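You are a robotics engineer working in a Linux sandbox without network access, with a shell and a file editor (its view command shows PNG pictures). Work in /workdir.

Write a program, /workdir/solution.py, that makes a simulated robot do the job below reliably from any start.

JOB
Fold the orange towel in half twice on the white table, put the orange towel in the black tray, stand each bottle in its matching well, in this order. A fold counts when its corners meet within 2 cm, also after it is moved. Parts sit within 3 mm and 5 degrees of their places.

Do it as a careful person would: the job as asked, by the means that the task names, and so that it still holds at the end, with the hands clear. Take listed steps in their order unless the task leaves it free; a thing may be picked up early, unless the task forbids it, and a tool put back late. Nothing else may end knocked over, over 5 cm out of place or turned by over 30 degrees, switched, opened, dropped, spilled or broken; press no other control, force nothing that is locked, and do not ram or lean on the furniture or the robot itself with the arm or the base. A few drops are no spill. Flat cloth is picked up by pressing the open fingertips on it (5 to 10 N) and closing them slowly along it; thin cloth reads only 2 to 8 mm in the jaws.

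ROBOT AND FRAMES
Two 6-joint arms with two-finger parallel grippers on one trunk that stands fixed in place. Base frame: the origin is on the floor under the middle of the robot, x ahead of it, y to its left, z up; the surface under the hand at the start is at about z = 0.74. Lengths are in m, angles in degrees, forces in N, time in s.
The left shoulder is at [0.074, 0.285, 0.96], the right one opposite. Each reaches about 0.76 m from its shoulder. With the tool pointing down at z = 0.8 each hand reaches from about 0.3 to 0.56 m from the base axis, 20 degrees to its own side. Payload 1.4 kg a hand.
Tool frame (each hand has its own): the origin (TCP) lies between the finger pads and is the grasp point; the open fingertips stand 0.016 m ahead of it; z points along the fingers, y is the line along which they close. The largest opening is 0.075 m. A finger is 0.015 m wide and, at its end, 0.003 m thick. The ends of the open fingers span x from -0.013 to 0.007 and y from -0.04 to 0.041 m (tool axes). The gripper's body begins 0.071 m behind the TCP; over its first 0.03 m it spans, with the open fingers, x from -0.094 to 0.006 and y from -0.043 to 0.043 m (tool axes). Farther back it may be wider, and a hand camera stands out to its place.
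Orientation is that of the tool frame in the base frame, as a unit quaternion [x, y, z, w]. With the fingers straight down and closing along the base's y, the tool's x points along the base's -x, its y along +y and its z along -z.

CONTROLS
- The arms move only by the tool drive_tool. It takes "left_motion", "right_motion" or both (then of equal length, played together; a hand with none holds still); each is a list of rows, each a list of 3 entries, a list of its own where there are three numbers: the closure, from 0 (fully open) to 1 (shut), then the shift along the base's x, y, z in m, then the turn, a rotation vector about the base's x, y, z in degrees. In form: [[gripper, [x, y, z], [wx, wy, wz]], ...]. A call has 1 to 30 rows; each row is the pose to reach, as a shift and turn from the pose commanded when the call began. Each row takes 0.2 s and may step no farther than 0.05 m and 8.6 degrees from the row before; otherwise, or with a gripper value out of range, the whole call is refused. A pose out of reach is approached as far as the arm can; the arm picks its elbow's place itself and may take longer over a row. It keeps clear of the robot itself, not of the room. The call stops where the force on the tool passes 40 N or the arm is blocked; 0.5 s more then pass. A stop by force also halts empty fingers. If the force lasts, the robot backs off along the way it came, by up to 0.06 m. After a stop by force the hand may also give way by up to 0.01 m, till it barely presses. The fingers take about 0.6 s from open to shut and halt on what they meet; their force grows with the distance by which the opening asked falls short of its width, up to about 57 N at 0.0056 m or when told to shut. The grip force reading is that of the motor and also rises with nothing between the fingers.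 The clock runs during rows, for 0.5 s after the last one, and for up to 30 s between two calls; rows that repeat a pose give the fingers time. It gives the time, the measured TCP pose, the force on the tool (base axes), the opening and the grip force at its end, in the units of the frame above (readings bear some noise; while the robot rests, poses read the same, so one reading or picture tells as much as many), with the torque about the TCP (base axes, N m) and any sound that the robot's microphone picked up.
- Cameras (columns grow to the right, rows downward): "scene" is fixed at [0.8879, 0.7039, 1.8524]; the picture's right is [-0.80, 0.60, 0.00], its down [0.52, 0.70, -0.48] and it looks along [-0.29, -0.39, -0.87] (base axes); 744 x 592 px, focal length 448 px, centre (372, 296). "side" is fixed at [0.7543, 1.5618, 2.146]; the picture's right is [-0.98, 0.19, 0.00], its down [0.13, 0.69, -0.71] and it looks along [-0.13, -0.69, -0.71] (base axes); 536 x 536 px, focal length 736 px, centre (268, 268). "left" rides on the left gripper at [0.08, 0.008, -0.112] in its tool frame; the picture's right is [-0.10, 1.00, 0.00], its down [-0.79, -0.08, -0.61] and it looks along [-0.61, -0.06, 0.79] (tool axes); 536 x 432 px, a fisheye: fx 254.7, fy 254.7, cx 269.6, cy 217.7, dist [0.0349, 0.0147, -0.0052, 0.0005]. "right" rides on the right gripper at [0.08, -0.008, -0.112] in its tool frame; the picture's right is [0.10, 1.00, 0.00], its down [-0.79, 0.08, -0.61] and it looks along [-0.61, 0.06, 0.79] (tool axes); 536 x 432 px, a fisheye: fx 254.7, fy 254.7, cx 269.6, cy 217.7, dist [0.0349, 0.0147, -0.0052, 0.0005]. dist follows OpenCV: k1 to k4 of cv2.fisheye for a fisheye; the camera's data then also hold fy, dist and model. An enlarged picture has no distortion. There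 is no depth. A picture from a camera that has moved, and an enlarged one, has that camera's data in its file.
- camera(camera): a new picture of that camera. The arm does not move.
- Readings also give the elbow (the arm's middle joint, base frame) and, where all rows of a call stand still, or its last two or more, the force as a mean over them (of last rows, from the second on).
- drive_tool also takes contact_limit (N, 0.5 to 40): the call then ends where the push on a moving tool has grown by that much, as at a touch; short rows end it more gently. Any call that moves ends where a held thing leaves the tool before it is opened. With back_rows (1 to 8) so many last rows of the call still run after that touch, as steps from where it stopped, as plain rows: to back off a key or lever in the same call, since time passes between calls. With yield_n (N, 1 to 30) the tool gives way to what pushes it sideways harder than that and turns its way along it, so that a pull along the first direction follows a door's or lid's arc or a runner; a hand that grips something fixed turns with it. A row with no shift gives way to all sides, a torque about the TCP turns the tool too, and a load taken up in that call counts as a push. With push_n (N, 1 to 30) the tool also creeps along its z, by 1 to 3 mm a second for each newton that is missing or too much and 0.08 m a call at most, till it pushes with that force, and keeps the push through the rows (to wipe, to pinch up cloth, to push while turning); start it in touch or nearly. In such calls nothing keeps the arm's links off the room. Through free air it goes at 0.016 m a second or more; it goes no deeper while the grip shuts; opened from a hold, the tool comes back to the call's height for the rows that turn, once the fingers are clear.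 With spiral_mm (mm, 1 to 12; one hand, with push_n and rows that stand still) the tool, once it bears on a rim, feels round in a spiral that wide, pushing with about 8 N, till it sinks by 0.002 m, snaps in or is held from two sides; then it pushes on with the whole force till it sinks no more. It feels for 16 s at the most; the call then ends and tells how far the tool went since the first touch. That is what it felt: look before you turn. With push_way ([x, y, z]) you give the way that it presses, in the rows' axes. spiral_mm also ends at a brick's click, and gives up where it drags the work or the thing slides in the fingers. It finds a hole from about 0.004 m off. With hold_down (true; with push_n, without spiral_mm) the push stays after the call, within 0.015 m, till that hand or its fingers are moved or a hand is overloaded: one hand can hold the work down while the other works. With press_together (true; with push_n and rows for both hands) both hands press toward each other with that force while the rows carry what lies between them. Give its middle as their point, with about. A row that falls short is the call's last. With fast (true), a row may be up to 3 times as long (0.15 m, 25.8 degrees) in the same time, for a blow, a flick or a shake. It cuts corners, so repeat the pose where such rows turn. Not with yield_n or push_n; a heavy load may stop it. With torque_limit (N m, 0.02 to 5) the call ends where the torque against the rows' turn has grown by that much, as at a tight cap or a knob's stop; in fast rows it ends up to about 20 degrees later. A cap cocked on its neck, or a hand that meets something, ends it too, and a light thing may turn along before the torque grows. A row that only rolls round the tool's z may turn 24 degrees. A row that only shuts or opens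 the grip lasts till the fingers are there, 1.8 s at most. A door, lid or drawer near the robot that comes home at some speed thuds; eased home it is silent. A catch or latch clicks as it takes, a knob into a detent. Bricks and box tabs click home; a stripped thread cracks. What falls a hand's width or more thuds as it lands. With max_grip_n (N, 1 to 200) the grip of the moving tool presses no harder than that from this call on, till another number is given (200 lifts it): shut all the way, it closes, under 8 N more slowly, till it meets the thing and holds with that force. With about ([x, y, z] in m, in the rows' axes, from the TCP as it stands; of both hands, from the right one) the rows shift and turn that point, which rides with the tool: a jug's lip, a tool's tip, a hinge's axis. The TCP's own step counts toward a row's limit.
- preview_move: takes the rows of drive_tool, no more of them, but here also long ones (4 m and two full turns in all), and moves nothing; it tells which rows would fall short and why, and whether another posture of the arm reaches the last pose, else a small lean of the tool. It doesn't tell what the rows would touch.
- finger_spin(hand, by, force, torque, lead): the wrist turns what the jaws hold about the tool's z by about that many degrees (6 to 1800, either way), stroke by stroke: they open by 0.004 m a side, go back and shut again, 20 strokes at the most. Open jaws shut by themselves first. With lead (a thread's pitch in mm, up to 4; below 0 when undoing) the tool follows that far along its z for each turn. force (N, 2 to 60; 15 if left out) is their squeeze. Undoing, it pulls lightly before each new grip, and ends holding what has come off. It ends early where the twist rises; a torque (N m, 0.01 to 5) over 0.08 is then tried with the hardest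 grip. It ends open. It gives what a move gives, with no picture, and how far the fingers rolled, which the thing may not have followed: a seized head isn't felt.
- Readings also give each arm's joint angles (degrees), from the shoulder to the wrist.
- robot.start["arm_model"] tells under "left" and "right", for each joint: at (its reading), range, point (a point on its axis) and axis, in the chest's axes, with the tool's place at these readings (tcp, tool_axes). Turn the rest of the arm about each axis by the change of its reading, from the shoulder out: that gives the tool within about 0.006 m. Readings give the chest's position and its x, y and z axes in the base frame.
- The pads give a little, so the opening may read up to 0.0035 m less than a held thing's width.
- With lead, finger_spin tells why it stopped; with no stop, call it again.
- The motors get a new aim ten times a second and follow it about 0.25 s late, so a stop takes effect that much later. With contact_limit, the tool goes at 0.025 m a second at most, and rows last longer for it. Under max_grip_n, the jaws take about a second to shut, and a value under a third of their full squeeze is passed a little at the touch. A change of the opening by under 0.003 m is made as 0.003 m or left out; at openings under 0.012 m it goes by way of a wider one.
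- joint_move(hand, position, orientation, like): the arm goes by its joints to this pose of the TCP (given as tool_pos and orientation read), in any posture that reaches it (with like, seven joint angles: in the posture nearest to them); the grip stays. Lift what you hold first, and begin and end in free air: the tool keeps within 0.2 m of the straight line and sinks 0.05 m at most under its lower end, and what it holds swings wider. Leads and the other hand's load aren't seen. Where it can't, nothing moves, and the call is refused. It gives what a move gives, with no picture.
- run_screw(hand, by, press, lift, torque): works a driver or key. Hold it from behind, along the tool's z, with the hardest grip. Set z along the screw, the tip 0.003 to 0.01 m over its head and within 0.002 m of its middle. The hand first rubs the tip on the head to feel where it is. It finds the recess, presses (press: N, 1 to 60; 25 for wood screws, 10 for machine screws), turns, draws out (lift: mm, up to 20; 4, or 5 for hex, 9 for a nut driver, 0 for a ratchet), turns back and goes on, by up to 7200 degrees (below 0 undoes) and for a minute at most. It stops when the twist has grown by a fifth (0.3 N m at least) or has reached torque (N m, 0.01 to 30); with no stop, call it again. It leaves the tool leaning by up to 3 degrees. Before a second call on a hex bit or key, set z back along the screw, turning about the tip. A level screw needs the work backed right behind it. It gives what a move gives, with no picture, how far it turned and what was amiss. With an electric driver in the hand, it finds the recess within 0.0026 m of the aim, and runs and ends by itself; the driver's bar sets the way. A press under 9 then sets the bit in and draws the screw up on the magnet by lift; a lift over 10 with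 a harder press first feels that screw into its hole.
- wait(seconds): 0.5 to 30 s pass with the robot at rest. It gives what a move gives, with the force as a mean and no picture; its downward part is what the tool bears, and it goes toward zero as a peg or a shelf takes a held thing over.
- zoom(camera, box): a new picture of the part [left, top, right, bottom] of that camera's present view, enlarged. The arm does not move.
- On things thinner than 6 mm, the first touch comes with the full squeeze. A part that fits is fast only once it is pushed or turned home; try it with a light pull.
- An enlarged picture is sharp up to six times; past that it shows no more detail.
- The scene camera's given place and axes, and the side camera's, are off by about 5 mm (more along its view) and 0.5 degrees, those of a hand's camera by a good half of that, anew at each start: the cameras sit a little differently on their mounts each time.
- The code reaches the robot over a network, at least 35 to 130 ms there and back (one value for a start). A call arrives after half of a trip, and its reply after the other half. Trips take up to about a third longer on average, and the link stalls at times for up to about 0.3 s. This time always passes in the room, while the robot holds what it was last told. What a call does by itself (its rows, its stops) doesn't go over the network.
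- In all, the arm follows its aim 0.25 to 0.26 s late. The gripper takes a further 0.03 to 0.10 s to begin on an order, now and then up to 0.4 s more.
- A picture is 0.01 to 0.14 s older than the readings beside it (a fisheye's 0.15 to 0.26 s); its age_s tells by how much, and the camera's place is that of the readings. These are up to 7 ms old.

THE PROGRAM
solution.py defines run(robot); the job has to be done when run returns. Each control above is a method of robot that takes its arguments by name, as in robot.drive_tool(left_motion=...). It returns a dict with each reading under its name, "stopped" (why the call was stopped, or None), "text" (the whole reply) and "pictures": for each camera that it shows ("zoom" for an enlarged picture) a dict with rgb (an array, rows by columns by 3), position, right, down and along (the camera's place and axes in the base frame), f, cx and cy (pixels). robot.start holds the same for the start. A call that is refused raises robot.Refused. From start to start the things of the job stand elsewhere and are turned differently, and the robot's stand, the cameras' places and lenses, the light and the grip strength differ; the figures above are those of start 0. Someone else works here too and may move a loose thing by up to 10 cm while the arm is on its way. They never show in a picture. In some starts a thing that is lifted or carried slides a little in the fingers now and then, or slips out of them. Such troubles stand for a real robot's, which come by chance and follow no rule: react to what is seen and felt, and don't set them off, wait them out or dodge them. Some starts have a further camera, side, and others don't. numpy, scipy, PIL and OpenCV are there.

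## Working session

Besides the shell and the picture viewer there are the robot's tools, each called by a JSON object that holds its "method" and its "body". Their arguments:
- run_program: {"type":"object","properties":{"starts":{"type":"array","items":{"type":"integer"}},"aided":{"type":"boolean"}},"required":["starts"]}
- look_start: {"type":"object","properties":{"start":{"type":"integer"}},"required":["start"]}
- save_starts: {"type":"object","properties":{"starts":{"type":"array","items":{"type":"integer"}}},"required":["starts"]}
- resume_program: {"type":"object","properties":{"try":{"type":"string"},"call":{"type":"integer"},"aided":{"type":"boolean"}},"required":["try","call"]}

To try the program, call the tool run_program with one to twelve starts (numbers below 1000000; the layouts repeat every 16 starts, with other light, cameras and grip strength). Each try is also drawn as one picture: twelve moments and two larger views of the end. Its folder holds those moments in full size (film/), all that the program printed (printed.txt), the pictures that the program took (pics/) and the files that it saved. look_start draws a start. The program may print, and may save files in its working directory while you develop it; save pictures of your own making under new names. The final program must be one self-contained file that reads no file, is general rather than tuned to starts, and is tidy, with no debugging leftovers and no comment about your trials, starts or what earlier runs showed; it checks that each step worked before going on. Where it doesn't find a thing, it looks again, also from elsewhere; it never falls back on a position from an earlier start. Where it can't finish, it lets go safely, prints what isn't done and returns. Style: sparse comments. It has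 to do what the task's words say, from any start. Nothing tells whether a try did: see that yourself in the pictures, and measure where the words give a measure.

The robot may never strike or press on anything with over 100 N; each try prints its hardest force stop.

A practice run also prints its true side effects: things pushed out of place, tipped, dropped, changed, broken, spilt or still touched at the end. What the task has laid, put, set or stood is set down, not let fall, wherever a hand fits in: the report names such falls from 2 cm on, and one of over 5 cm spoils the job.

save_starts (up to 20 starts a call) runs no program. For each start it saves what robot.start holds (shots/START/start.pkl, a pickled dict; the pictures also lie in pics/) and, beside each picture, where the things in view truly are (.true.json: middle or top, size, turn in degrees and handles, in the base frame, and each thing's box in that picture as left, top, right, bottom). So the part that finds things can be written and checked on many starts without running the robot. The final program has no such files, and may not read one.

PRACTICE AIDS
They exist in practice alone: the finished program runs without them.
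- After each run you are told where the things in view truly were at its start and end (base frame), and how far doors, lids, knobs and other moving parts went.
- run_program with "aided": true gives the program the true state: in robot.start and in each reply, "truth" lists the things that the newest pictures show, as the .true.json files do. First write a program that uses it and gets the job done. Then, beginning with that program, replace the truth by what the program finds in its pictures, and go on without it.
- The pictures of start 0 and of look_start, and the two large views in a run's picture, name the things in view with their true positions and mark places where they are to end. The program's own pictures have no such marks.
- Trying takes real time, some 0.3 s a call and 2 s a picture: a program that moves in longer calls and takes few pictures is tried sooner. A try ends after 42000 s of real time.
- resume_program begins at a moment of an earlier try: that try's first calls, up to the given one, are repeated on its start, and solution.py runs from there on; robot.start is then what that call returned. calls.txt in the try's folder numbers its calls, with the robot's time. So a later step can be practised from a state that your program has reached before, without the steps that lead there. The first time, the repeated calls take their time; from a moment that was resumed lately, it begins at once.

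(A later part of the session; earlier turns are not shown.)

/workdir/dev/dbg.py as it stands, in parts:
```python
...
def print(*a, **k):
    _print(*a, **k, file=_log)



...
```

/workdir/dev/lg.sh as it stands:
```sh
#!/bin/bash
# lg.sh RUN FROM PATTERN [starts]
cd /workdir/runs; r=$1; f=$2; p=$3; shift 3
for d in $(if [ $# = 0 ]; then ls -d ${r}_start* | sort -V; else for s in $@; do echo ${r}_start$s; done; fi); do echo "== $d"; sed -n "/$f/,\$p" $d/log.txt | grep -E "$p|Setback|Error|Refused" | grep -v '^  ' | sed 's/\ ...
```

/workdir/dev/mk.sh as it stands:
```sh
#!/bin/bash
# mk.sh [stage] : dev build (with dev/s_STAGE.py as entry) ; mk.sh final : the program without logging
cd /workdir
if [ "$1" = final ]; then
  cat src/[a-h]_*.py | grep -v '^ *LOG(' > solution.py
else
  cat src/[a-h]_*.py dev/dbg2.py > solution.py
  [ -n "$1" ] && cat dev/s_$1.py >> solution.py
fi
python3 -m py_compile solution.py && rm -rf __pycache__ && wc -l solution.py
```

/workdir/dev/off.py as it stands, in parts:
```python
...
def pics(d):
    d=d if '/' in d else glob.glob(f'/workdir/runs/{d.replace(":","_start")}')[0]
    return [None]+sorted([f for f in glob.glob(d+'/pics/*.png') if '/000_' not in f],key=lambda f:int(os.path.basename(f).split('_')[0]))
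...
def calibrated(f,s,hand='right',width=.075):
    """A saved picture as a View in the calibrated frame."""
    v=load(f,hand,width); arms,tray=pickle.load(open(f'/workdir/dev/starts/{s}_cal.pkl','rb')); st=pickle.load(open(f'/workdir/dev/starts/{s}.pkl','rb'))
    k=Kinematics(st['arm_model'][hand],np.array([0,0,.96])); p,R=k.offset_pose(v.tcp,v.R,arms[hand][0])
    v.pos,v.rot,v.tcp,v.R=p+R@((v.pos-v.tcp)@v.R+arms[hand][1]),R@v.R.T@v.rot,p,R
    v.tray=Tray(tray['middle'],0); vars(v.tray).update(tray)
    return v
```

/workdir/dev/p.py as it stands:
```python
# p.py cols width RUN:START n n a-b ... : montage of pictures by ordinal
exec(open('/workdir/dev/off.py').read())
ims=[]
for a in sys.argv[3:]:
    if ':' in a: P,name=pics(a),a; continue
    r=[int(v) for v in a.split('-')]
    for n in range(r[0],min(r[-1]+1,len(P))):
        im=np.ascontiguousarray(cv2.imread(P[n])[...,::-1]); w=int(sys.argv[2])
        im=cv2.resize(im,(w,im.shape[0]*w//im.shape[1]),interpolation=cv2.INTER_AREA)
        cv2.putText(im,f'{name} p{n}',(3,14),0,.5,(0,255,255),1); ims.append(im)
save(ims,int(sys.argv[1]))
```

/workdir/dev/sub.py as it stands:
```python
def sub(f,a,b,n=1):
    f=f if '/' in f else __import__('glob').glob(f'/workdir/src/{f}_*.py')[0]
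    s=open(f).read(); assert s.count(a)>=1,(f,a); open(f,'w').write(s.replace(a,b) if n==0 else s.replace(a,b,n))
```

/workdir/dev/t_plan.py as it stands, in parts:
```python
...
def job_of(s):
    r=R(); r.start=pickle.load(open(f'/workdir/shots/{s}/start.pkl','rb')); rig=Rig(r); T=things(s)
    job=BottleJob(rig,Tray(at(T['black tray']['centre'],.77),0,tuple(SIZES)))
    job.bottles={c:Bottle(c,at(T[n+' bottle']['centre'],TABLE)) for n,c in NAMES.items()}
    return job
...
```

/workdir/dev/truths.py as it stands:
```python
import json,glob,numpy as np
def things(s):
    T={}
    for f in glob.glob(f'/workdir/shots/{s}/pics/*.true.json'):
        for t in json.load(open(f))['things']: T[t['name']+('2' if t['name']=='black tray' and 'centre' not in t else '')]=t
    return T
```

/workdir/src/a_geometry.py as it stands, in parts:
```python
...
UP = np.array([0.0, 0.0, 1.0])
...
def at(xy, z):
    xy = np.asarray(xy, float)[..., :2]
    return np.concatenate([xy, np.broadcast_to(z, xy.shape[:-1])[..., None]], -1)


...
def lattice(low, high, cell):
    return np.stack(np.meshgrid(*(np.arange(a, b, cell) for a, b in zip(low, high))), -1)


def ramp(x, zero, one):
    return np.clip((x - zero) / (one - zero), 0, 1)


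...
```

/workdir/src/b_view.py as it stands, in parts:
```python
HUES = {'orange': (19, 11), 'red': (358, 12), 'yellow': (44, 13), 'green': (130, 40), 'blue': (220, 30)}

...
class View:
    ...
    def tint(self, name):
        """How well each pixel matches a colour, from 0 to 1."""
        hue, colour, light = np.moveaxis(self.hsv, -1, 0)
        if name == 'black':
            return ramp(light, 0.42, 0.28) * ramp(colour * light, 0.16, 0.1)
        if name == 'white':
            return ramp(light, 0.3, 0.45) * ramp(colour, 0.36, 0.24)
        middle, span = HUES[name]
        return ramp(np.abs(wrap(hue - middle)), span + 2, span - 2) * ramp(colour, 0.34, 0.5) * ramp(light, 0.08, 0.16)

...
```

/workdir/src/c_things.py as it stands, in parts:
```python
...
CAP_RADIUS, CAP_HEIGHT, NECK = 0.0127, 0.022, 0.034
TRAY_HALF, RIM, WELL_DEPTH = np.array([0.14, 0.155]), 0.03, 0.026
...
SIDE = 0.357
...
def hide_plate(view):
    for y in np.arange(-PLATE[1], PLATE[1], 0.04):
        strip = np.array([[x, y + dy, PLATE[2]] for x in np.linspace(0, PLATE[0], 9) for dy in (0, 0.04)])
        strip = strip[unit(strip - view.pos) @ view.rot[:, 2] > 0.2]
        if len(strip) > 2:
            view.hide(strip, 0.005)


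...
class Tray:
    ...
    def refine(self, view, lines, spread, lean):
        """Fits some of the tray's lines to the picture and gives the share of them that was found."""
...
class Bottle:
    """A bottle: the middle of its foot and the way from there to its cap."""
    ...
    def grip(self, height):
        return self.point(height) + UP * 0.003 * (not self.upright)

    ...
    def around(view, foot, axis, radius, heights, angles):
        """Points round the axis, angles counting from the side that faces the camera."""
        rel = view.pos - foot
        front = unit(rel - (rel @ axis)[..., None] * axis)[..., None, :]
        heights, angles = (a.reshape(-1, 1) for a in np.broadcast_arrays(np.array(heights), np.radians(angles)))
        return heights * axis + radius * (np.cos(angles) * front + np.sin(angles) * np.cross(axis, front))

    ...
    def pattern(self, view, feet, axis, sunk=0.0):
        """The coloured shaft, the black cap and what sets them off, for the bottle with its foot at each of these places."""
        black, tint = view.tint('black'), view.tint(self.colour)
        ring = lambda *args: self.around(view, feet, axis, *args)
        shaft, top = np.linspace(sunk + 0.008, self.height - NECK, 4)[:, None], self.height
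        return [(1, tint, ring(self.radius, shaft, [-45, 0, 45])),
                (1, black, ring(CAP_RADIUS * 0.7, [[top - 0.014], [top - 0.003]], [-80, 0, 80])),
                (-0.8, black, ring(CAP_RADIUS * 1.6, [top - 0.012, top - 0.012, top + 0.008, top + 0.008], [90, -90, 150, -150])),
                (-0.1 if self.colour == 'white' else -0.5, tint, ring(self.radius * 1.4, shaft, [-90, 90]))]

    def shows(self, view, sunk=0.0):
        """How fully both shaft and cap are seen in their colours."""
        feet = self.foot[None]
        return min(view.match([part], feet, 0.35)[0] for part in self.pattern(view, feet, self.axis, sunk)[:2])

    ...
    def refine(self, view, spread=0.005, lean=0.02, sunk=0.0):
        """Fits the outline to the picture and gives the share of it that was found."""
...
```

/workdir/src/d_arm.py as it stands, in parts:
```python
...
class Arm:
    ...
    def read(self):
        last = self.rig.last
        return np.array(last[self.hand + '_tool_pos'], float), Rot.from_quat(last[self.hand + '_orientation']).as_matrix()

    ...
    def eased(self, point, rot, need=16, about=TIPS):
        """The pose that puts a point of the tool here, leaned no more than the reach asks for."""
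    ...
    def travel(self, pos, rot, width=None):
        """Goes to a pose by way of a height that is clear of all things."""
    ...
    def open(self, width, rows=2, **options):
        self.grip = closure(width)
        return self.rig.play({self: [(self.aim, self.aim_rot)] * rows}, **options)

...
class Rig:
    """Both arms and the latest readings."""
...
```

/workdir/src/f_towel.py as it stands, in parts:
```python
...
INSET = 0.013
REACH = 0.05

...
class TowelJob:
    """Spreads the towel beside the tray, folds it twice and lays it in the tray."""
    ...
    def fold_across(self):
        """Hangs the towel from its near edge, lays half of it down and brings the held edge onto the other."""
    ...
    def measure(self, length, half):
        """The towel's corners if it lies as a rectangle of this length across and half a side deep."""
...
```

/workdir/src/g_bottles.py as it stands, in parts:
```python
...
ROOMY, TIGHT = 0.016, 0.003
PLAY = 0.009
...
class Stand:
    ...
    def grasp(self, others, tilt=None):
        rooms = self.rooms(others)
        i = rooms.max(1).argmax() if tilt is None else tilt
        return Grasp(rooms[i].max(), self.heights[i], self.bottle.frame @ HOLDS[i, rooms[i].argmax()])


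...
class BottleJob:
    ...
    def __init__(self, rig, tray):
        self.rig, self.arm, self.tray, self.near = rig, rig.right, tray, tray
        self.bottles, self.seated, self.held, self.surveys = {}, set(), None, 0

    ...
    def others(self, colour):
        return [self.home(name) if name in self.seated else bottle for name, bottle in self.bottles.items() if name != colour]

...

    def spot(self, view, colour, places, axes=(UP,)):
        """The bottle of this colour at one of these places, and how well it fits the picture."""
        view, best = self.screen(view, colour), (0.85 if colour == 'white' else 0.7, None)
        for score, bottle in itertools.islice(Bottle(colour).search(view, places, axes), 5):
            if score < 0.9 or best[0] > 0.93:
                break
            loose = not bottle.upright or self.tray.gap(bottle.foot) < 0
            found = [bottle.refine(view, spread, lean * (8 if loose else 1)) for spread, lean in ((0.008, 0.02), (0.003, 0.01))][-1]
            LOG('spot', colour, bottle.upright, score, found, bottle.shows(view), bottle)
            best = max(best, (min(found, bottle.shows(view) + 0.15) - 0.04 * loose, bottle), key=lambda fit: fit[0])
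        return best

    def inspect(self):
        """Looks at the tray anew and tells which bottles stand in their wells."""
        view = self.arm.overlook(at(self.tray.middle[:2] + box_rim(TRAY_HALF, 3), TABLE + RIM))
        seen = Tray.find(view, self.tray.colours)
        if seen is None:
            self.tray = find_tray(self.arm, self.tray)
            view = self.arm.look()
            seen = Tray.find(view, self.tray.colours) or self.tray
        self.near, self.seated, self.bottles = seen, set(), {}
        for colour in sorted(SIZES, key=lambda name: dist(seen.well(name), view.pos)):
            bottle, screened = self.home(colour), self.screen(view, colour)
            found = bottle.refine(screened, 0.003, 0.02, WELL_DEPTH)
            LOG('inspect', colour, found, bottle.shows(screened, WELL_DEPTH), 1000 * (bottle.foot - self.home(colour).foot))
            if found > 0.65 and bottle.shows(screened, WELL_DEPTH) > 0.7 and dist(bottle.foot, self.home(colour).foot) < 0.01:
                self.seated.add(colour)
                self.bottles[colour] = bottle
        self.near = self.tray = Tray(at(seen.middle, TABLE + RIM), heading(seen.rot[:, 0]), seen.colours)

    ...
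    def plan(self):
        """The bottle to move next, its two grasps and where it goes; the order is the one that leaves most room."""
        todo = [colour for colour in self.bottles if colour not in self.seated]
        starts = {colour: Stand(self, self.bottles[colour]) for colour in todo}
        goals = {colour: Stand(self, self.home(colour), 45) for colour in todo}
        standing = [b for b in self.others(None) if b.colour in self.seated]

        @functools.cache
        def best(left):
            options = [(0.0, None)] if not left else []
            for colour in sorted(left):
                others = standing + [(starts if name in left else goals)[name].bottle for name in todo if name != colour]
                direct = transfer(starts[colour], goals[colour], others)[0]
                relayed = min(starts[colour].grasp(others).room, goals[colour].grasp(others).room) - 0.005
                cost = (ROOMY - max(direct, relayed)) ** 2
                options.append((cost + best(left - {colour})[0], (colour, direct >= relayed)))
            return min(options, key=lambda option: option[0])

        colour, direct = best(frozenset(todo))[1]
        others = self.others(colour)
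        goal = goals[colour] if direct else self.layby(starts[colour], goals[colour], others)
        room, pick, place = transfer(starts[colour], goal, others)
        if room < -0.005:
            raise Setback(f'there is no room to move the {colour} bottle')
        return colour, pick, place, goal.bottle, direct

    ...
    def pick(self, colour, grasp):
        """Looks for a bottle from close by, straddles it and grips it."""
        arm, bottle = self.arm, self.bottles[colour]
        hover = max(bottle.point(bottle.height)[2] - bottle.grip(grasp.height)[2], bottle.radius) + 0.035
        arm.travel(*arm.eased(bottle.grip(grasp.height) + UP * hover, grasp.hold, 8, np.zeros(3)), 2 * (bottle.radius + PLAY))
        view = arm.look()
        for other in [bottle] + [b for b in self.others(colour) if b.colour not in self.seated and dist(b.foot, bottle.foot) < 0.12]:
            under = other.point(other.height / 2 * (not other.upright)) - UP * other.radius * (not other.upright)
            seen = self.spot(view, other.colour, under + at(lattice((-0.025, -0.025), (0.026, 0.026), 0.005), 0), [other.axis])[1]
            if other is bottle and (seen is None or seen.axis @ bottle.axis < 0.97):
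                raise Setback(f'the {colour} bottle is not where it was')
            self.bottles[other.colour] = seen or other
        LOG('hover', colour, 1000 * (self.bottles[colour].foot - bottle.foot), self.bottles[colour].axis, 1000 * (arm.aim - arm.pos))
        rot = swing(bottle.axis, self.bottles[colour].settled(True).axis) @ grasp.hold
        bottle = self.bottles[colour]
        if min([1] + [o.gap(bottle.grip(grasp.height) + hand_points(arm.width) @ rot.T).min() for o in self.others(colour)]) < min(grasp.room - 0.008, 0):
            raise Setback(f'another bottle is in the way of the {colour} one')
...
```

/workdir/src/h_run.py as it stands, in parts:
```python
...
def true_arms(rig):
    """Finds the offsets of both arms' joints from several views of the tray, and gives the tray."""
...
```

View /tmp/m.png

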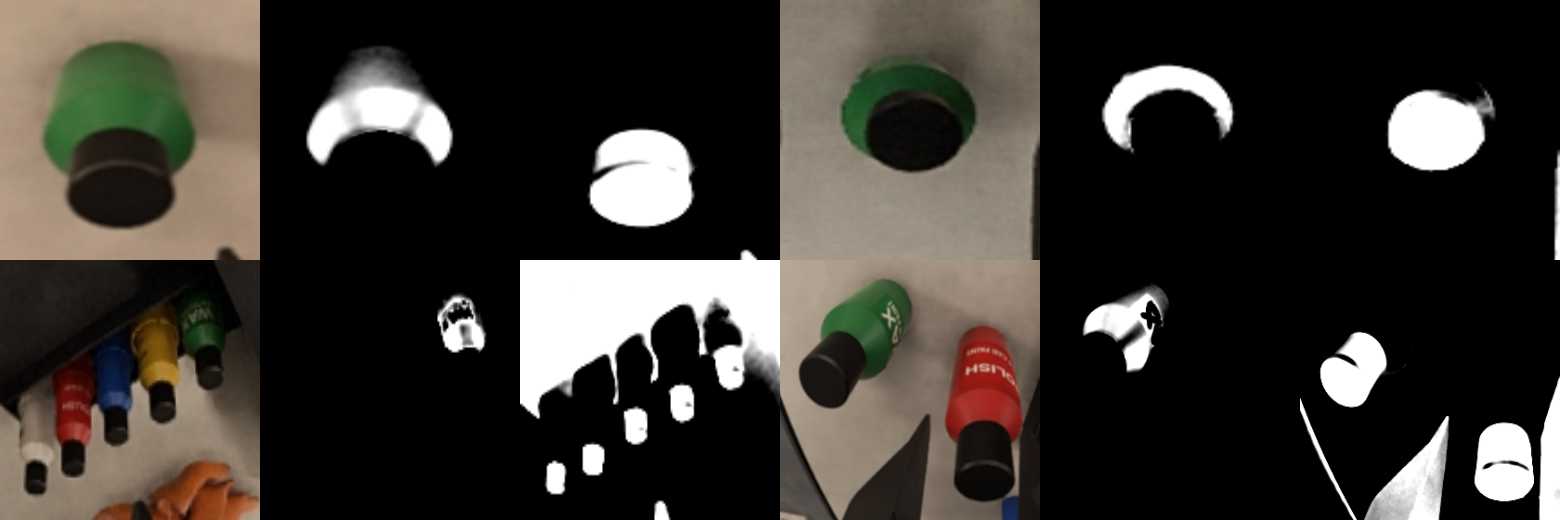

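```bash
cd /workdir && python3 - <<'E'
exec(open('dev/sub.py').read())
sub('b',"HUES = {'orange': (19, 11), 'red': (358, 12), 'yellow': (44, 13), 'green': (130, 40), 'blue': (220, 30)}","HUES = {'orange': (19, 11, 0.42), 'red': (358, 12, 0.38), 'yellow': (44, 13, 0.4), 'green': (125, 45, 0.26), 'blue': (220, 30, 0.3)}")
sub('b',"middle, span = HUES[name]","middle, span, vivid = HUES[name]")
sub('b',"ramp(colour, 0.34, 0.5)","ramp(colour, vivid - 0.08, vivid + 0.08)")
sub('c',"""        black, tint = view.tint('black'), view.tint(self.colour)
        ring = lambda *args: self.around(view, feet, axis, *args)
        shaft, top = np.linspace(sunk + 0.008, self.height - NECK, 4)[:, None], self.height
        return [(1, tint, ring(self.radius, shaft, [-45, 0, 45])),""","""        black, tint = view.tint('black'), cv2.morphologyEx(view.tint(self.colour), cv2.MORPH_CLOSE, np.ones((7, 7)))
        ring = lambda *args: self.around(view, feet, axis, *args)
        shaft, top = np.linspace(sunk + 0.012, self.height - NECK + 0.003, 4)[:, None], self.height
        return [(1, tint, ring(self.radius * 0.85, shaft, [-45, 0, 45])),""")
sub('g',"""    def spot(self, view, colour, places, axes=(UP,)):""","""    def spot(self, view, colour, places, axes=(UP,), expected=False):""")
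sub('g',"(0.85 if colour == 'white' else 0.7, None)","(0.6 if expected else 0.85 if colour == 'white' else 0.75, None)")
sub('g',"min(found, bottle.shows(view) + 0.15) - 0.04 * loose","min(found, bottle.shows(view) + 0.15 + 0.2 * expected) - 0.04 * loose")
sub('g',"at(lattice((-0.025, -0.025), (0.026, 0.026), 0.005), 0), [other.axis])[1]","at(lattice((-0.035, -0.035), (0.036, 0.036), 0.005), 0), [other.axis], True)[1]")
sub('g',"arm.travel(*arm.eased(bottle.grip(grasp.height) + UP * hover, grasp.hold, 8, np.zeros(3)), 2 * (bottle.radius + PLAY))",
 "above = bottle.grip(grasp.height) + UP * hover - 0.04 * at(grasp.hold[:, 2], 0)\n        arm.travel(*arm.eased(above, grasp.hold, 8, np.zeros(3)), 2 * (bottle.radius + PLAY))")
sub('g',"self.bottles, self.seated, self.held, self.surveys = {}, set(), None, 0","self.bottles, self.seated, self.held, self.surveys, self.tried = {}, set(), None, 0, []")
sub('g',"cost = (ROOMY - max(direct, relayed)) ** 2","cost = (ROOMY - max(direct, relayed)) ** 2 + 0.001 * len(left) * max(0, self.tried.count(colour) - 2)")
sub('g',"        others = self.others(colour)\n        goal =","        others, self.tried = self.others(colour), self.tried + [colour]\n        goal =")
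sub('g',"bottle.shows(screened, WELL_DEPTH) > 0.7","bottle.shows(screened, WELL_DEPTH) > 0.68")
E
cat > /tmp/t.py <<'E'
exec(open('/workdir/dev/t_plan.py').read().split("if sys.argv")[0])
import re
LOG=lambda t,*a: t=='inspect' and out.append(f'{a[0][0]} {a[1]:.2f} {a[2]:.2f}')
for s in (4,5,10,12,14,27):
    P=pics(f'044:{s}'); ns=sorted({int(m) for m in re.findall(r'p(\d+)\] inspect',open(f'/workdir/runs/044_start{s}/log.txt').read())})
    for n in (ns[0],ns[-1]):
        v=calibrated(P[n],s); hide_plate(v); job=job_of(0); job.tray=v.tray; job.arm.overlook=lambda p:v; out=[]; job.inspect(); print(s,n,' | '.join(out),''.join(c[0] for c in job.seated))
for s,n,p in ((4,45,(.5017,-.421)),(5,14,(.4703,-.414))):
    v=calibrated(pics(f'044:{s}')[n],s); b=Bottle('green',at(p,.739)); print(b.refine(v),b.shows(v))
E
python3 /tmp/t.py; grep -hE 'spot red|plan red' runs/044_start12/log.txt | cut -c1-130 | sed -n 2,7p
```

```text
4 12 g 0.62 0.33 | y 0.58 0.25 | b 0.52 0.01 | r 0.50 0.00 | w 0.30 0.00 
4 67 g 0.68 0.33 | y 1.00 1.00 | b 1.00 0.96 | r 1.00 1.00 | w 1.00 0.98 rywb
5 12 g 0.70 0.47 | y 0.58 0.33 | b 0.58 0.22 | r 0.44 0.00 | w 0.26 0.00 
5 39 g 0.68 0.49 | y 0.62 0.33 | b 0.50 0.00 | r 0.46 0.00 | w 0.28 0.00 
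10 12 g 0.68 0.00 | y 0.38 0.00 | b 0.36 0.00 | r 0.34 0.00 | w 0.24 0.00 
10 81 g 1.00 0.99 | y 1.00 0.94 | b 1.00 0.94 | r 1.00 0.90 | w 0.98 0.99 yrgwb
12 12 g 0.62 0.33 | y 0.60 0.14 | b 0.52 0.00 | r 0.48 0.00 | w 0.30 0.00 
12 77 g 0.98 0.93 | y 1.00 0.89 | b 1.00 0.85 | r 1.00 0.86 | w 0.97 0.77 yrgwb
14 12 g 0.64 0.33 | y 0.60 0.20 | b 0.50 0.00 | r 0.46 0.00 | w 0.28 0.00 
14 70 g 0.66 0.33 | y 1.00 0.95 | b 1.00 0.93 | r 1.00 0.88 | w 0.97 0.81 rywb
27 12 g 0.64 0.33 | y 0.60 0.29 | b 0.54 0.02 | r 0.48 0.00 | w 0.26 0.00 
27 59 g 0.68 0.33 | y 1.00 0.99 | b 1.00 0.95 | r 1.00 0.85 | w 0.95 0.89 rywb
0.967741935483871 0.870769
1.0 0.98124355
[56 p17] spot red True 1.6378 1.0000 0.6575 foot [ 561.9 -260.2  737.7] err [12.5 19.8 -2.3]
[56 p17] spot red True 0.9290 0.2742 0.0000 foot [534.1 -56.2 762. ] err [-14.9 223.8  22. ]
[56 p17] spot red False 1.4194 0.8889 0.8034 foot [ 508.4 -266.4  754. ] err [ 13.6  20.7 -35. ]
[56 p17] spot red False 1.2409 0.9200 0.6697 foot [531.   73.8 766.8] err [-53.  313.2 -16. ]
[56 p17] spot red False 0.9893 0.8710 0.4167 foot [495.   57.7 764.1] err [ -6.1 313.1 -19.7]
[56 p17] spot red False 0.9639 0.3871 0.0000 foot [ 684.9 -327.1  760. ] err [ 97.1  -8.2 -35. ]
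```

```bash
cd /workdir && python3 - <<'E'
exec(open('dev/sub.py').read())
sub('g',"min(found, bottle.shows(view) + 0.15 + 0.2 * expected) - 0.04 * loose","found - 0.5 * ramp(bottle.shows(view), 0.7, 0.25) - 0.04 * loose")
sub('g',"if found > 0.65 and bottle.shows(screened, WELL_DEPTH) > 0.68","if found > 0.78 and bottle.shows(screened, WELL_DEPTH) > 0.55")
sub('f',"REACH = 0.05","REACH = 0.07")
E
cat > dev/s_f1.py <<'E'


def stage(robot):
    rig = Rig(robot)
    job = TowelJob(rig, true_arms(rig))
    job.fold_across()
    LOG('stage', 'fold2')
    job.measure(SIDE, 0.16)
E
dev/mk.sh f1
```

```text
1772 solution.py
```

{"method": "run_program", "body": {"starts": [0,2,3,4,7,11], "aided": true}}

```text
start 0: the program ran to its end; ended at 251 s after 190 calls; force stops 0; side effects: none; picture: runs/045_start0/film.png
truly, at the start (base frame, m): orange towel middle [0.423, 0.229, 0.76], its own corners [[0.398, 0.278, 0.743], [0.293, 0.218, 0.743], [0.557, 0.095, 0.746], [0.434, 0.325, 0.747]], 35% lying open; white table top [0.55, 0.065, 0.74], turned -90.0 degrees; black tray top [0.37, -0.158, 0.744], turned -90.0 degrees; glaze bottle middle [0.266, -0.332, 0.795], turned 4.0 degrees; polish bottle middle [0.383, -0.345, 0.795], turned -53.0 degrees; sealant bottle middle [0.661, -0.224, 0.79], turned -32.0 degrees; compound bottle middle [0.274, -0.435, 0.79], turned 103.0 degrees; wax bottle middle [0.682, -0.352, 0.785], turned -171.0 degrees; black tray middle [0.37, -0.125, 0.755], turned -90.0 degrees
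truly, at the end (base frame, m): orange towel middle [0.403, 0.249, 0.749], its own corners [[0.341, 0.416, 0.748], [0.341, 0.432, 0.743], [0.325, 0.075, 0.744], [0.313, 0.077, 0.747]], 47% lying open; white table top [0.55, 0.065, 0.74], turned -90.0 degrees; black tray top [0.37, -0.158, 0.744], turned -90.0 degrees; glaze bottle middle [0.266, -0.332, 0.795], turned 4.0 degrees; polish bottle middle [0.383, -0.345, 0.795], turned -53.0 degrees; sealant bottle middle [0.661, -0.224, 0.79], turned -32.0 degrees; compound bottle middle [0.274, -0.435, 0.79], turned 103.0 degrees; wax bottle middle [0.682, -0.352, 0.785], turned -171.0 degrees; black tray middle [0.37, -0.125, 0.755], turned -90.0 degrees

start 2: the program ran to its end; ended at 356 s after 268 calls; force stops 0; side effects: pk towel is still touched; picture: runs/045_start2/film.png
truly, at the start (base frame, m): orange towel middle [0.401, 0.299, 0.761], its own corners [[0.381, 0.376, 0.743], [0.305, 0.28, 0.743], [0.555, 0.202, 0.746], [0.42, 0.399, 0.753]], 31% lying open; white table top [0.5, 0.165, 0.74], turned -90.0 degrees; black tray top [0.32, -0.058, 0.744], turned -90.0 degrees; glaze bottle middle [0.23, -0.24, 0.795], turned -153.0 degrees; polish bottle middle [0.319, -0.304, 0.795], turned 35.0 degrees; sealant bottle middle [0.592, -0.2, 0.79], turned -62.0 degrees; compound bottle middle [0.459, -0.337, 0.79], turned 74.0 degrees; wax bottle middle [0.611, -0.043, 0.785], turned -3.0 degrees; black tray middle [0.32, -0.025, 0.755], turned -90.0 degrees; timing belt middle [0.38, -0.685, 0.751], turned 0.0 degrees; brown kit box lid flap middle [0.335, -0.791, 0.741], turned to 0.0 degrees (shut 90.0, open 0.0)
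truly, at the end (base frame, m): orange towel middle [0.411, 0.373, 0.77], its own corners [[0.361, 0.521, 0.867], [0.368, 0.189, 0.856], [0.296, 0.228, 0.746], [0.369, 0.577, 0.743]], 47% lying open; white table top [0.5, 0.165, 0.74], turned -90.0 degrees; black tray top [0.32, -0.058, 0.744], turned -90.0 degrees; glaze bottle middle [0.23, -0.24, 0.795], turned -153.0 degrees; polish bottle middle [0.319, -0.304, 0.795], turned 35.0 degrees; sealant bottle middle [0.592, -0.2, 0.79], turned -62.0 degrees; compound bottle middle [0.459, -0.337, 0.79], turned 74.0 degrees; wax bottle middle [0.611, -0.043, 0.785], turned -3.0 degrees; black tray middle [0.32, -0.025, 0.755], turned -90.0 degrees
truly, parts that move: brown kit box lid flap turns from 90 (shut) to 0 (open) degrees: 0 at the start, 0 to 0 on the way, 0 at the end

start 3: the program ran to its end; ended at 276 s after 206 calls; force stops 0; side effects: pk towel is still touched; picture: runs/045_start3/film.png
truly, at the start (base frame, m): orange towel middle [0.486, 0.254, 0.76], its own corners [[0.396, 0.308, 0.743], [0.38, 0.19, 0.743], [0.67, 0.215, 0.745], [0.472, 0.356, 0.745]], 33% lying open; white table top [0.6, 0.065, 0.74], turned -90.0 degrees; black tray top [0.42, -0.158, 0.744], turned -90.0 degrees; glaze bottle middle [0.506, -0.456, 0.795], turned -60.0 degrees; polish bottle middle [0.4, -0.483, 0.795], turned 138.0 degrees; sealant bottle middle [0.682, -0.286, 0.79], turned 160.0 degrees; compound bottle middle [0.368, -0.352, 0.79], turned 158.0 degrees; wax bottle middle [0.59, -0.333, 0.785], turned 37.0 degrees; black tray middle [0.42, -0.125, 0.755], turned -90.0 degrees; timing belt middle [0.48, -0.785, 0.751], turned 0.0 degrees; brown kit box lid flap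 middle [0.435, -0.891, 0.741], turned to 0.0 degrees (shut 90.0, open 0.0)
truly, at the end (base frame, m): orange towel middle [0.428, 0.271, 0.772], its own corners [[0.318, 0.12, 0.743], [0.373, 0.094, 0.863], [0.38, 0.428, 0.862], [0.402, 0.447, 0.743]], 45% lying open; white table top [0.6, 0.065, 0.74], turned -90.0 degrees; black tray top [0.42, -0.158, 0.744], turned -90.0 degrees; glaze bottle middle [0.506, -0.456, 0.795], turned -60.0 degrees; polish bottle middle [0.4, -0.483, 0.795], turned 138.0 degrees; sealant bottle middle [0.682, -0.286, 0.79], turned 160.0 degrees; compound bottle middle [0.368, -0.352, 0.79], turned 158.0 degrees; wax bottle middle [0.59, -0.333, 0.785], turned 37.0 degrees; black tray middle [0.42, -0.125, 0.755], turned -90.0 degrees
truly, parts that move: brown kit box lid flap turns from 90 (shut) to 0 (open) degrees: 0 at the start, 0 to 0 on the way, 0 at the end

start 4: the program ran to its end; ended at 223 s after 164 calls; force stops 0; side effects: none; picture: runs/045_start4/film.png
truly, at the start (base frame, m): orange towel middle [0.543, 0.241, 0.76], its own corners [[0.516, 0.29, 0.743], [0.416, 0.228, 0.743], [0.679, 0.142, 0.745], [0.58, 0.362, 0.744]], 34% lying open; white table top [0.65, 0.015, 0.74], turned -90.0 degrees; black tray top [0.47, -0.208, 0.744], turned -90.0 degrees; glaze bottle middle [0.37, -0.38, 0.795], turned -150.0 degrees; polish bottle middle [0.534, -0.501, 0.795], turned -34.0 degrees; sealant bottle middle [0.709, -0.353, 0.79], turned -66.0 degrees; compound bottle middle [0.383, -0.514, 0.79], turned -171.0 degrees; wax bottle middle [0.491, -0.424, 0.785], turned 53.0 degrees; black tray middle [0.47, -0.175, 0.755], turned -90.0 degrees
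truly, at the end (base frame, m): orange towel middle [0.566, 0.243, 0.748], its own corners [[0.571, 0.377, 0.766], [0.559, 0.034, 0.743], [0.378, 0.143, 0.743], [0.578, 0.401, 0.743]], 58% lying open; white table top [0.65, 0.015, 0.74], turned -90.0 degrees; black tray top [0.47, -0.208, 0.744], turned -90.0 degrees; glaze bottle middle [0.37, -0.38, 0.795], turned -150.0 degrees; polish bottle middle [0.534, -0.501, 0.795], turned -34.0 degrees; sealant bottle middle [0.709, -0.353, 0.79], turned -66.0 degrees; compound bottle middle [0.383, -0.514, 0.79], turned -171.0 degrees; wax bottle middle [0.491, -0.424, 0.785], turned 53.0 degrees; black tray middle [0.47, -0.175, 0.755], turned -90.0 degrees

start 7: the program ran to its end; ended at 264 s after 195 calls; force stops 0; side effects: none; picture: runs/045_start7/film.png
truly, at the start (base frame, m): orange towel middle [0.398, 0.407, 0.759], its own corners [[0.324, 0.462, 0.743], [0.294, 0.348, 0.743], [0.573, 0.357, 0.745], [0.408, 0.523, 0.743]], 31% lying open; white table top [0.55, 0.115, 0.74], turned -90.0 degrees; black tray top [0.37, -0.108, 0.744], turned -90.0 degrees; glaze bottle middle [0.327, -0.305, 0.795], turned 20.0 degrees; polish bottle middle [0.395, -0.37, 0.795], turned 10.0 degrees; sealant bottle middle [0.257, -0.414, 0.79], turned 83.0 degrees; compound bottle middle [0.481, -0.403, 0.79], turned 16.0 degrees; wax bottle middle [0.638, -0.307, 0.785], turned 86.0 degrees; black tray middle [0.37, -0.075, 0.755], turned -90.0 degrees
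truly, at the end (base frame, m): orange towel middle [0.46, 0.322, 0.747], its own corners [[0.464, 0.477, 0.75], [0.529, 0.137, 0.755], [0.283, 0.183, 0.743], [0.371, 0.53, 0.743]], 67% lying open; white table top [0.55, 0.115, 0.74], turned -90.0 degrees; black tray top [0.37, -0.108, 0.744], turned -90.0 degrees; glaze bottle middle [0.327, -0.305, 0.795], turned 20.0 degrees; polish bottle middle [0.395, -0.37, 0.795], turned 10.0 degrees; sealant bottle middle [0.257, -0.414, 0.79], turned 83.0 degrees; compound bottle middle [0.481, -0.403, 0.79], turned 16.0 degrees; wax bottle middle [0.638, -0.307, 0.785], turned 86.0 degrees; black tray middle [0.37, -0.075, 0.755], turned -90.0 degrees

start 11: the program ran to its end; ended at 425 s after 302 calls; force stops 0; side effects: none; picture: runs/045_start11/film.png
truly, at the start (base frame, m): orange towel middle [0.482, 0.33, 0.759], its own corners [[0.441, 0.406, 0.744], [0.368, 0.296, 0.743], [0.646, 0.242, 0.745], [0.479, 0.433, 0.747]], 32% lying open; white table top [0.65, 0.115, 0.74], turned -90.0 degrees; black tray top [0.47, -0.108, 0.744], turned -90.0 degrees; glaze bottle middle [0.496, -0.403, 0.795], turned -163.0 degrees; polish bottle middle [0.49, -0.294, 0.795], turned -110.0 degrees; sealant bottle middle [0.338, -0.301, 0.79], turned 148.0 degrees; compound bottle middle [0.413, -0.314, 0.79], turned 54.0 degrees; wax bottle middle [0.42, -0.432, 0.785], turned 91.0 degrees; black tray middle [0.47, -0.075, 0.755], turned -90.0 degrees
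truly, at the end (base frame, m): orange towel middle [0.468, 0.301, 0.75], its own corners [[0.397, 0.474, 0.743], [0.425, 0.117, 0.743], [0.448, 0.121, 0.758], [0.413, 0.468, 0.748]], 40% lying open; white table top [0.65, 0.115, 0.74], turned -90.0 degrees; black tray top [0.47, -0.108, 0.744], turned -90.0 degrees; glaze bottle middle [0.496, -0.403, 0.795], turned -163.0 degrees; polish bottle middle [0.49, -0.294, 0.795], turned -110.0 degrees; sealant bottle middle [0.338, -0.301, 0.79], turned 148.0 degrees; compound bottle middle [0.413, -0.314, 0.79], turned 54.0 degrees; wax bottle middle [0.42, -0.432, 0.785], turned 91.0 degrees; black tray middle [0.47, -0.075, 0.755], turned -90.0 degrees
```

```bash
cd /workdir; W=140 dev/lg.sh 045 'offsets' 'stage|relay|setback|edge|oblong|pull|call' | cut -c1-135 | grep -v pull; for s in 0 2 3 4 7 11; do grep -c pull runs/045_start$s/log.txt; done | xargs
```

```text
== 045_start0
[78 p19] stage fold1
[78 p19] relay
[167 p39] edge .3690 87.0301
[183 p45] stage fold2
[189 p47] oblong (.3737 .1704) .9002 87.2159
== 045_start2
[123 p27] call left  [ 0.1  1.1 11.3] .5000 left hand out of reach, approached as far as the arm can: row 5 (row 5: the arm would meet 
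[126 p28] call left astray [ 0.1  1.2 15.4] .5000 left hand out of reach, approached as far as the arm can: row 1 (row 1: the arm would
[127 p28] call left astray [ 0.5 -0.4 15.4] .6000 left hand out of reach, approached as far as the arm can: row 1 (row 1: the arm would
[202 p41] stage fold1
[268 p57] crash Traceback (most recent call last):
<run_path>.Setback: the towel did not lie down straight
== 045_start3
[99 p22] stage fold1
[99 p22] relay
[206 p48] crash Traceback (most recent call last):
<run_path>.Setback: the towel did not lie down straight
== 045_start4
[118 p25] stage fold1
[118 p25] relay
[164 p36] crash Traceback (most recent call last):
<run_path>.Setback: the towel did not lie down straight
== 045_start7
[46 p14] setback the towel is not where it was
[120 p28] stage fold1
[120 p28] relay
[193 p44] call right astray [ 1.2 -1.  32.6] .4000 right hand out of reach, approached as far as the arm can: row 2 (row 2: the arm wou
[195 p45] crash Traceback (most recent call last):
<run_path>.Setback: the hand did not get down to the table
== 045_start11
[130 p26] call left astray [ 6.6 11.9 -0.7] 4.9000 left hand out of reach, approached as far as the arm can: row 21 (row 21: the arm wo
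[195 p38] stage fold1
[195 p38] relay
[239 p48] call left astray [14.6  5.5 -2.6] 2.4000 left hand out of reach, approached as far as the arm can: row 10 (row 10: the arm wo
[279 p57] edge .3595 94.5484
[295 p63] stage fold2
[301 p65] oblong (.3888 .1430) .8973 93.9893
[302 p66] crash Traceback (most recent call last):
<run_path>.Setback: the fold came out crooked
2 8 3 4 4 8
```

```bash
cd /workdir && W=200 dev/lg.sh 045 'stage fold1' 'snap|lower|held' 0 3 4 | cut -c1-175; grep -h 'would' runs/045_start{2,7}/log.txt | cut -c60-260 | sort | uniq | head -3
```

```text
== 045_start0
[100 p23] held right .0043
[111 p25] held left .0037
[115 p26] snap (269 60 836) (-50 20 273) (263 397 799) (-40 11 315)
[122 p29] snap (395 43 743) (88 43 31) (316 388 747) (179 27 26)
[125 p30] snap (395 43 743) (79 49 6) (316 388 747) (117 -1 1)
[146 p34] held right .0040
[157 p36] held left .0035
[161 p37] snap (240 74 796) (-17 8 310) (260 424 804) (-38 -27 314)
[165 p38] lower right [.3172 .0756] (([0.336  .0739] 1))
[167 p39] lower left [.3079 .4213] (([.3459 .4311] 1))
[170 p40] lower right [.3333 .3333]
[172 p41] lower left [0.3 1.7]
[179 p44] snap (324 75 747) (-1 4 16) (339 431 743) (7 -11 18)
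[182 p45] snap (325 75 744) (-12 2 3) (341 432 743) (0 -16 5)
[190 p48] snap (325 75 744) (-12 2 3) (341 432 743) (0 -16 5)
== 045_start3
[116 p25] held right .0034
[127 p27] held left .0035
[131 p28] snap (235 98 789) (-1 0 321) (255 451 791) (-12 -23 321)
[138 p31] snap (324 100 744) (182 -11 31) (348 455 743) (175 -33 30)
[141 p32] snap (324 100 744) (157 -17 4) (348 455 743) (140 -25 7)
[162 p36] held right .0036
[178 p39] held left .0037
[182 p40] snap (286 108 779) (-46 -9 329) (303 458 817) (-65 -29 297)
[186 p41] lower right [.3164 .0909] (([.3204 .1273] 1))
[188 p42] lower left [.3068 .4464] (([0.375  .4825] 1))
[191 p43] snap (193 121 781) (44 -24 326) (306 448 812) (-67 -18 301)
[195 p44] lower right [.3164 .0909] (([.3126 .1306] 1))
[197 p45] lower left [.3068 .4464] (([.3891 .4805] ) ([.3651 .4644] ))
[200 p46] snap (213 115 781) (23 -18 329) (329 425 822) (-93 4 290)
[204 p47] lower right [.3164 .0909] (([.3162 .1289] 1))
[206 p48] lower left [.3068 .4464] (([.3891 .4796] ) ([.3624 .4617] ))
<run_path>.Setback: the towel did not lie down straight
== 045_start4
[135 p28] held right .0030
[146 p30] held left .0047
[150 p31] snap (253 141 780) (32 -92 321) (289 371 899) (-20 -11 226)
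[157 p34] snap (378 143 743) (180 -104 16) (578 401 743) (-12 -43 49)
[160 p35] snap (559 34 743) (-181 109 0) (578 401 743) (-7 -24 23)
<run_path>.Setback: the towel did not lie down straight
and out of reach, approached as far as the arm can: row 2 (row 2: the arm would meet the robot's body; short by 0.01 m and 0.0 degrees)
d out of reach, approached as far as the arm can: row 1 (row 1: the arm would meet the robot's body; short by 0.004 m and 0.0 degrees)
d out of reach, approached as far as the arm can: row 1 (row 1: the arm would meet the robot's body; short by 0.016 m and 1.0 degrees)
```

```bash
cd /workdir && python3 dev/p.py 5 320 045:0 19 26 32 37 45 045:3 22 28 40 43 48 045:4 25 31 35 045:7 28 38 045:11 38 54 62 63 65
```

```text
(no output)
```

View /tmp/m.png

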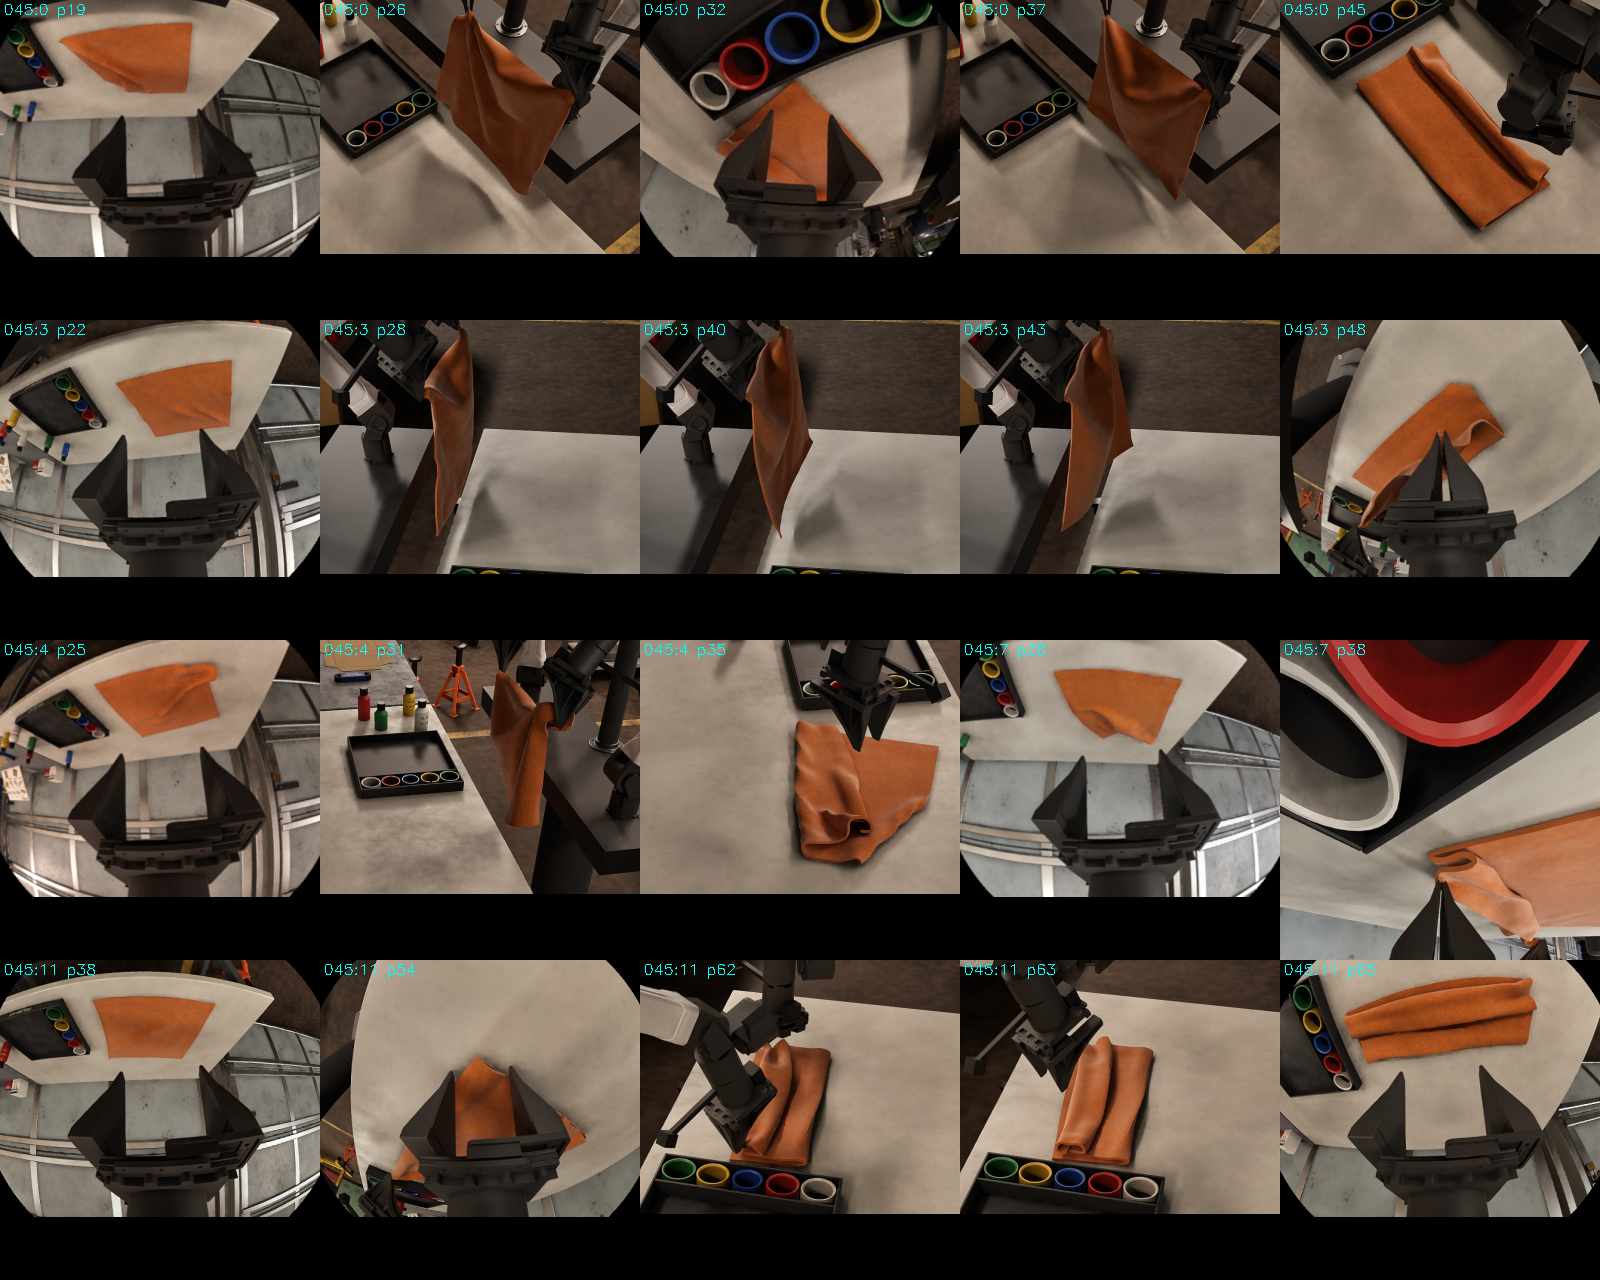

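```bash
cd /workdir && python3 dev/p.py 3 520 045:0 42 43 37 045:11 60 61 045:3 43; cat dev/e14.py
```

```text
def run(robot):
    rig = dev_rig(robot); L, R = rig.left, rig.right
    C = spread(rig)[:, :2]
    a, b = C[2], C[3]
    u = unit(b - a); v = np.array([u[1], -u[0]])
    p = b + v * SIDE - u * INSET
    yaw = heading(v)
    rot = lambda lean: turn(at(v, 0), lean) @ tool_rot(yaw)
    R0 = rot(-BANK)
    low = W / 2 * math.sin(math.radians(BANK))
    tcp = lambda xy, z, Rr: at(xy, z) - Rr @ ENDS
    L.go(tcp(p, 0.85, R0), R0, closure(W))
    L.go(tcp(p, 0.77 + low, R0))
    L.go(tcp(p, 0.726 + low, R0), step=0.008, pressing=True); show(L); print(lowest(L))
    look(L)
    L.play([(L.aim - UP * low, L.aim_rot, 1.0)] * 2, pressing=True, max_grip_n=40); show(L)
    L.go(tcp(p, 0.77, R0), step=0.02); look(L)
    snap(rig, at(p, 0.77), 0.12); C = spread(rig)[:, :2]
    a = C[2]; g = tips(L)[:2]
    n = (g - a) @ u
    m = g - u * n / 2
    pose = lambda s, h, lean: (tcp(m + u * s, 0.75 + h, rot(lean)), rot(lean), None)
    L.follow([pose(*q) for q in ARC[:3]], step=0.03)
    snap(rig, at(m, 0.82), 0.2)
    L.follow([pose(*q) for q in ARC[3:]], step=0.03)
    snap(rig, at(m, 0.82), 0.2)
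    look(L)
    L.follow([pose(-n / 2 + 0.005, 0.022, 45)], step=0.02); show(L)
    look(L); spread(rig)
    L.go(grip=0.6); L.go(L.aim + UP * 0.03 - at(u, 0) * 0.04, step=0.02); L.go(at(m - u * 0.08, 0.95), rot(0), 0)
    snap(rig, at(m - u * 0.09, 0.78), 0.15); spread(rig)
    look(L)
SIDE, INSET, BANK, W = 0.075, 0.012, 25, 0.06
ARC = [(0.13, 0.07, -15), (0.06, 0.11, 0), (-0.01, 0.11, 15), (-0.08, 0.09, 30), (-0.14, 0.055, 45)]
```

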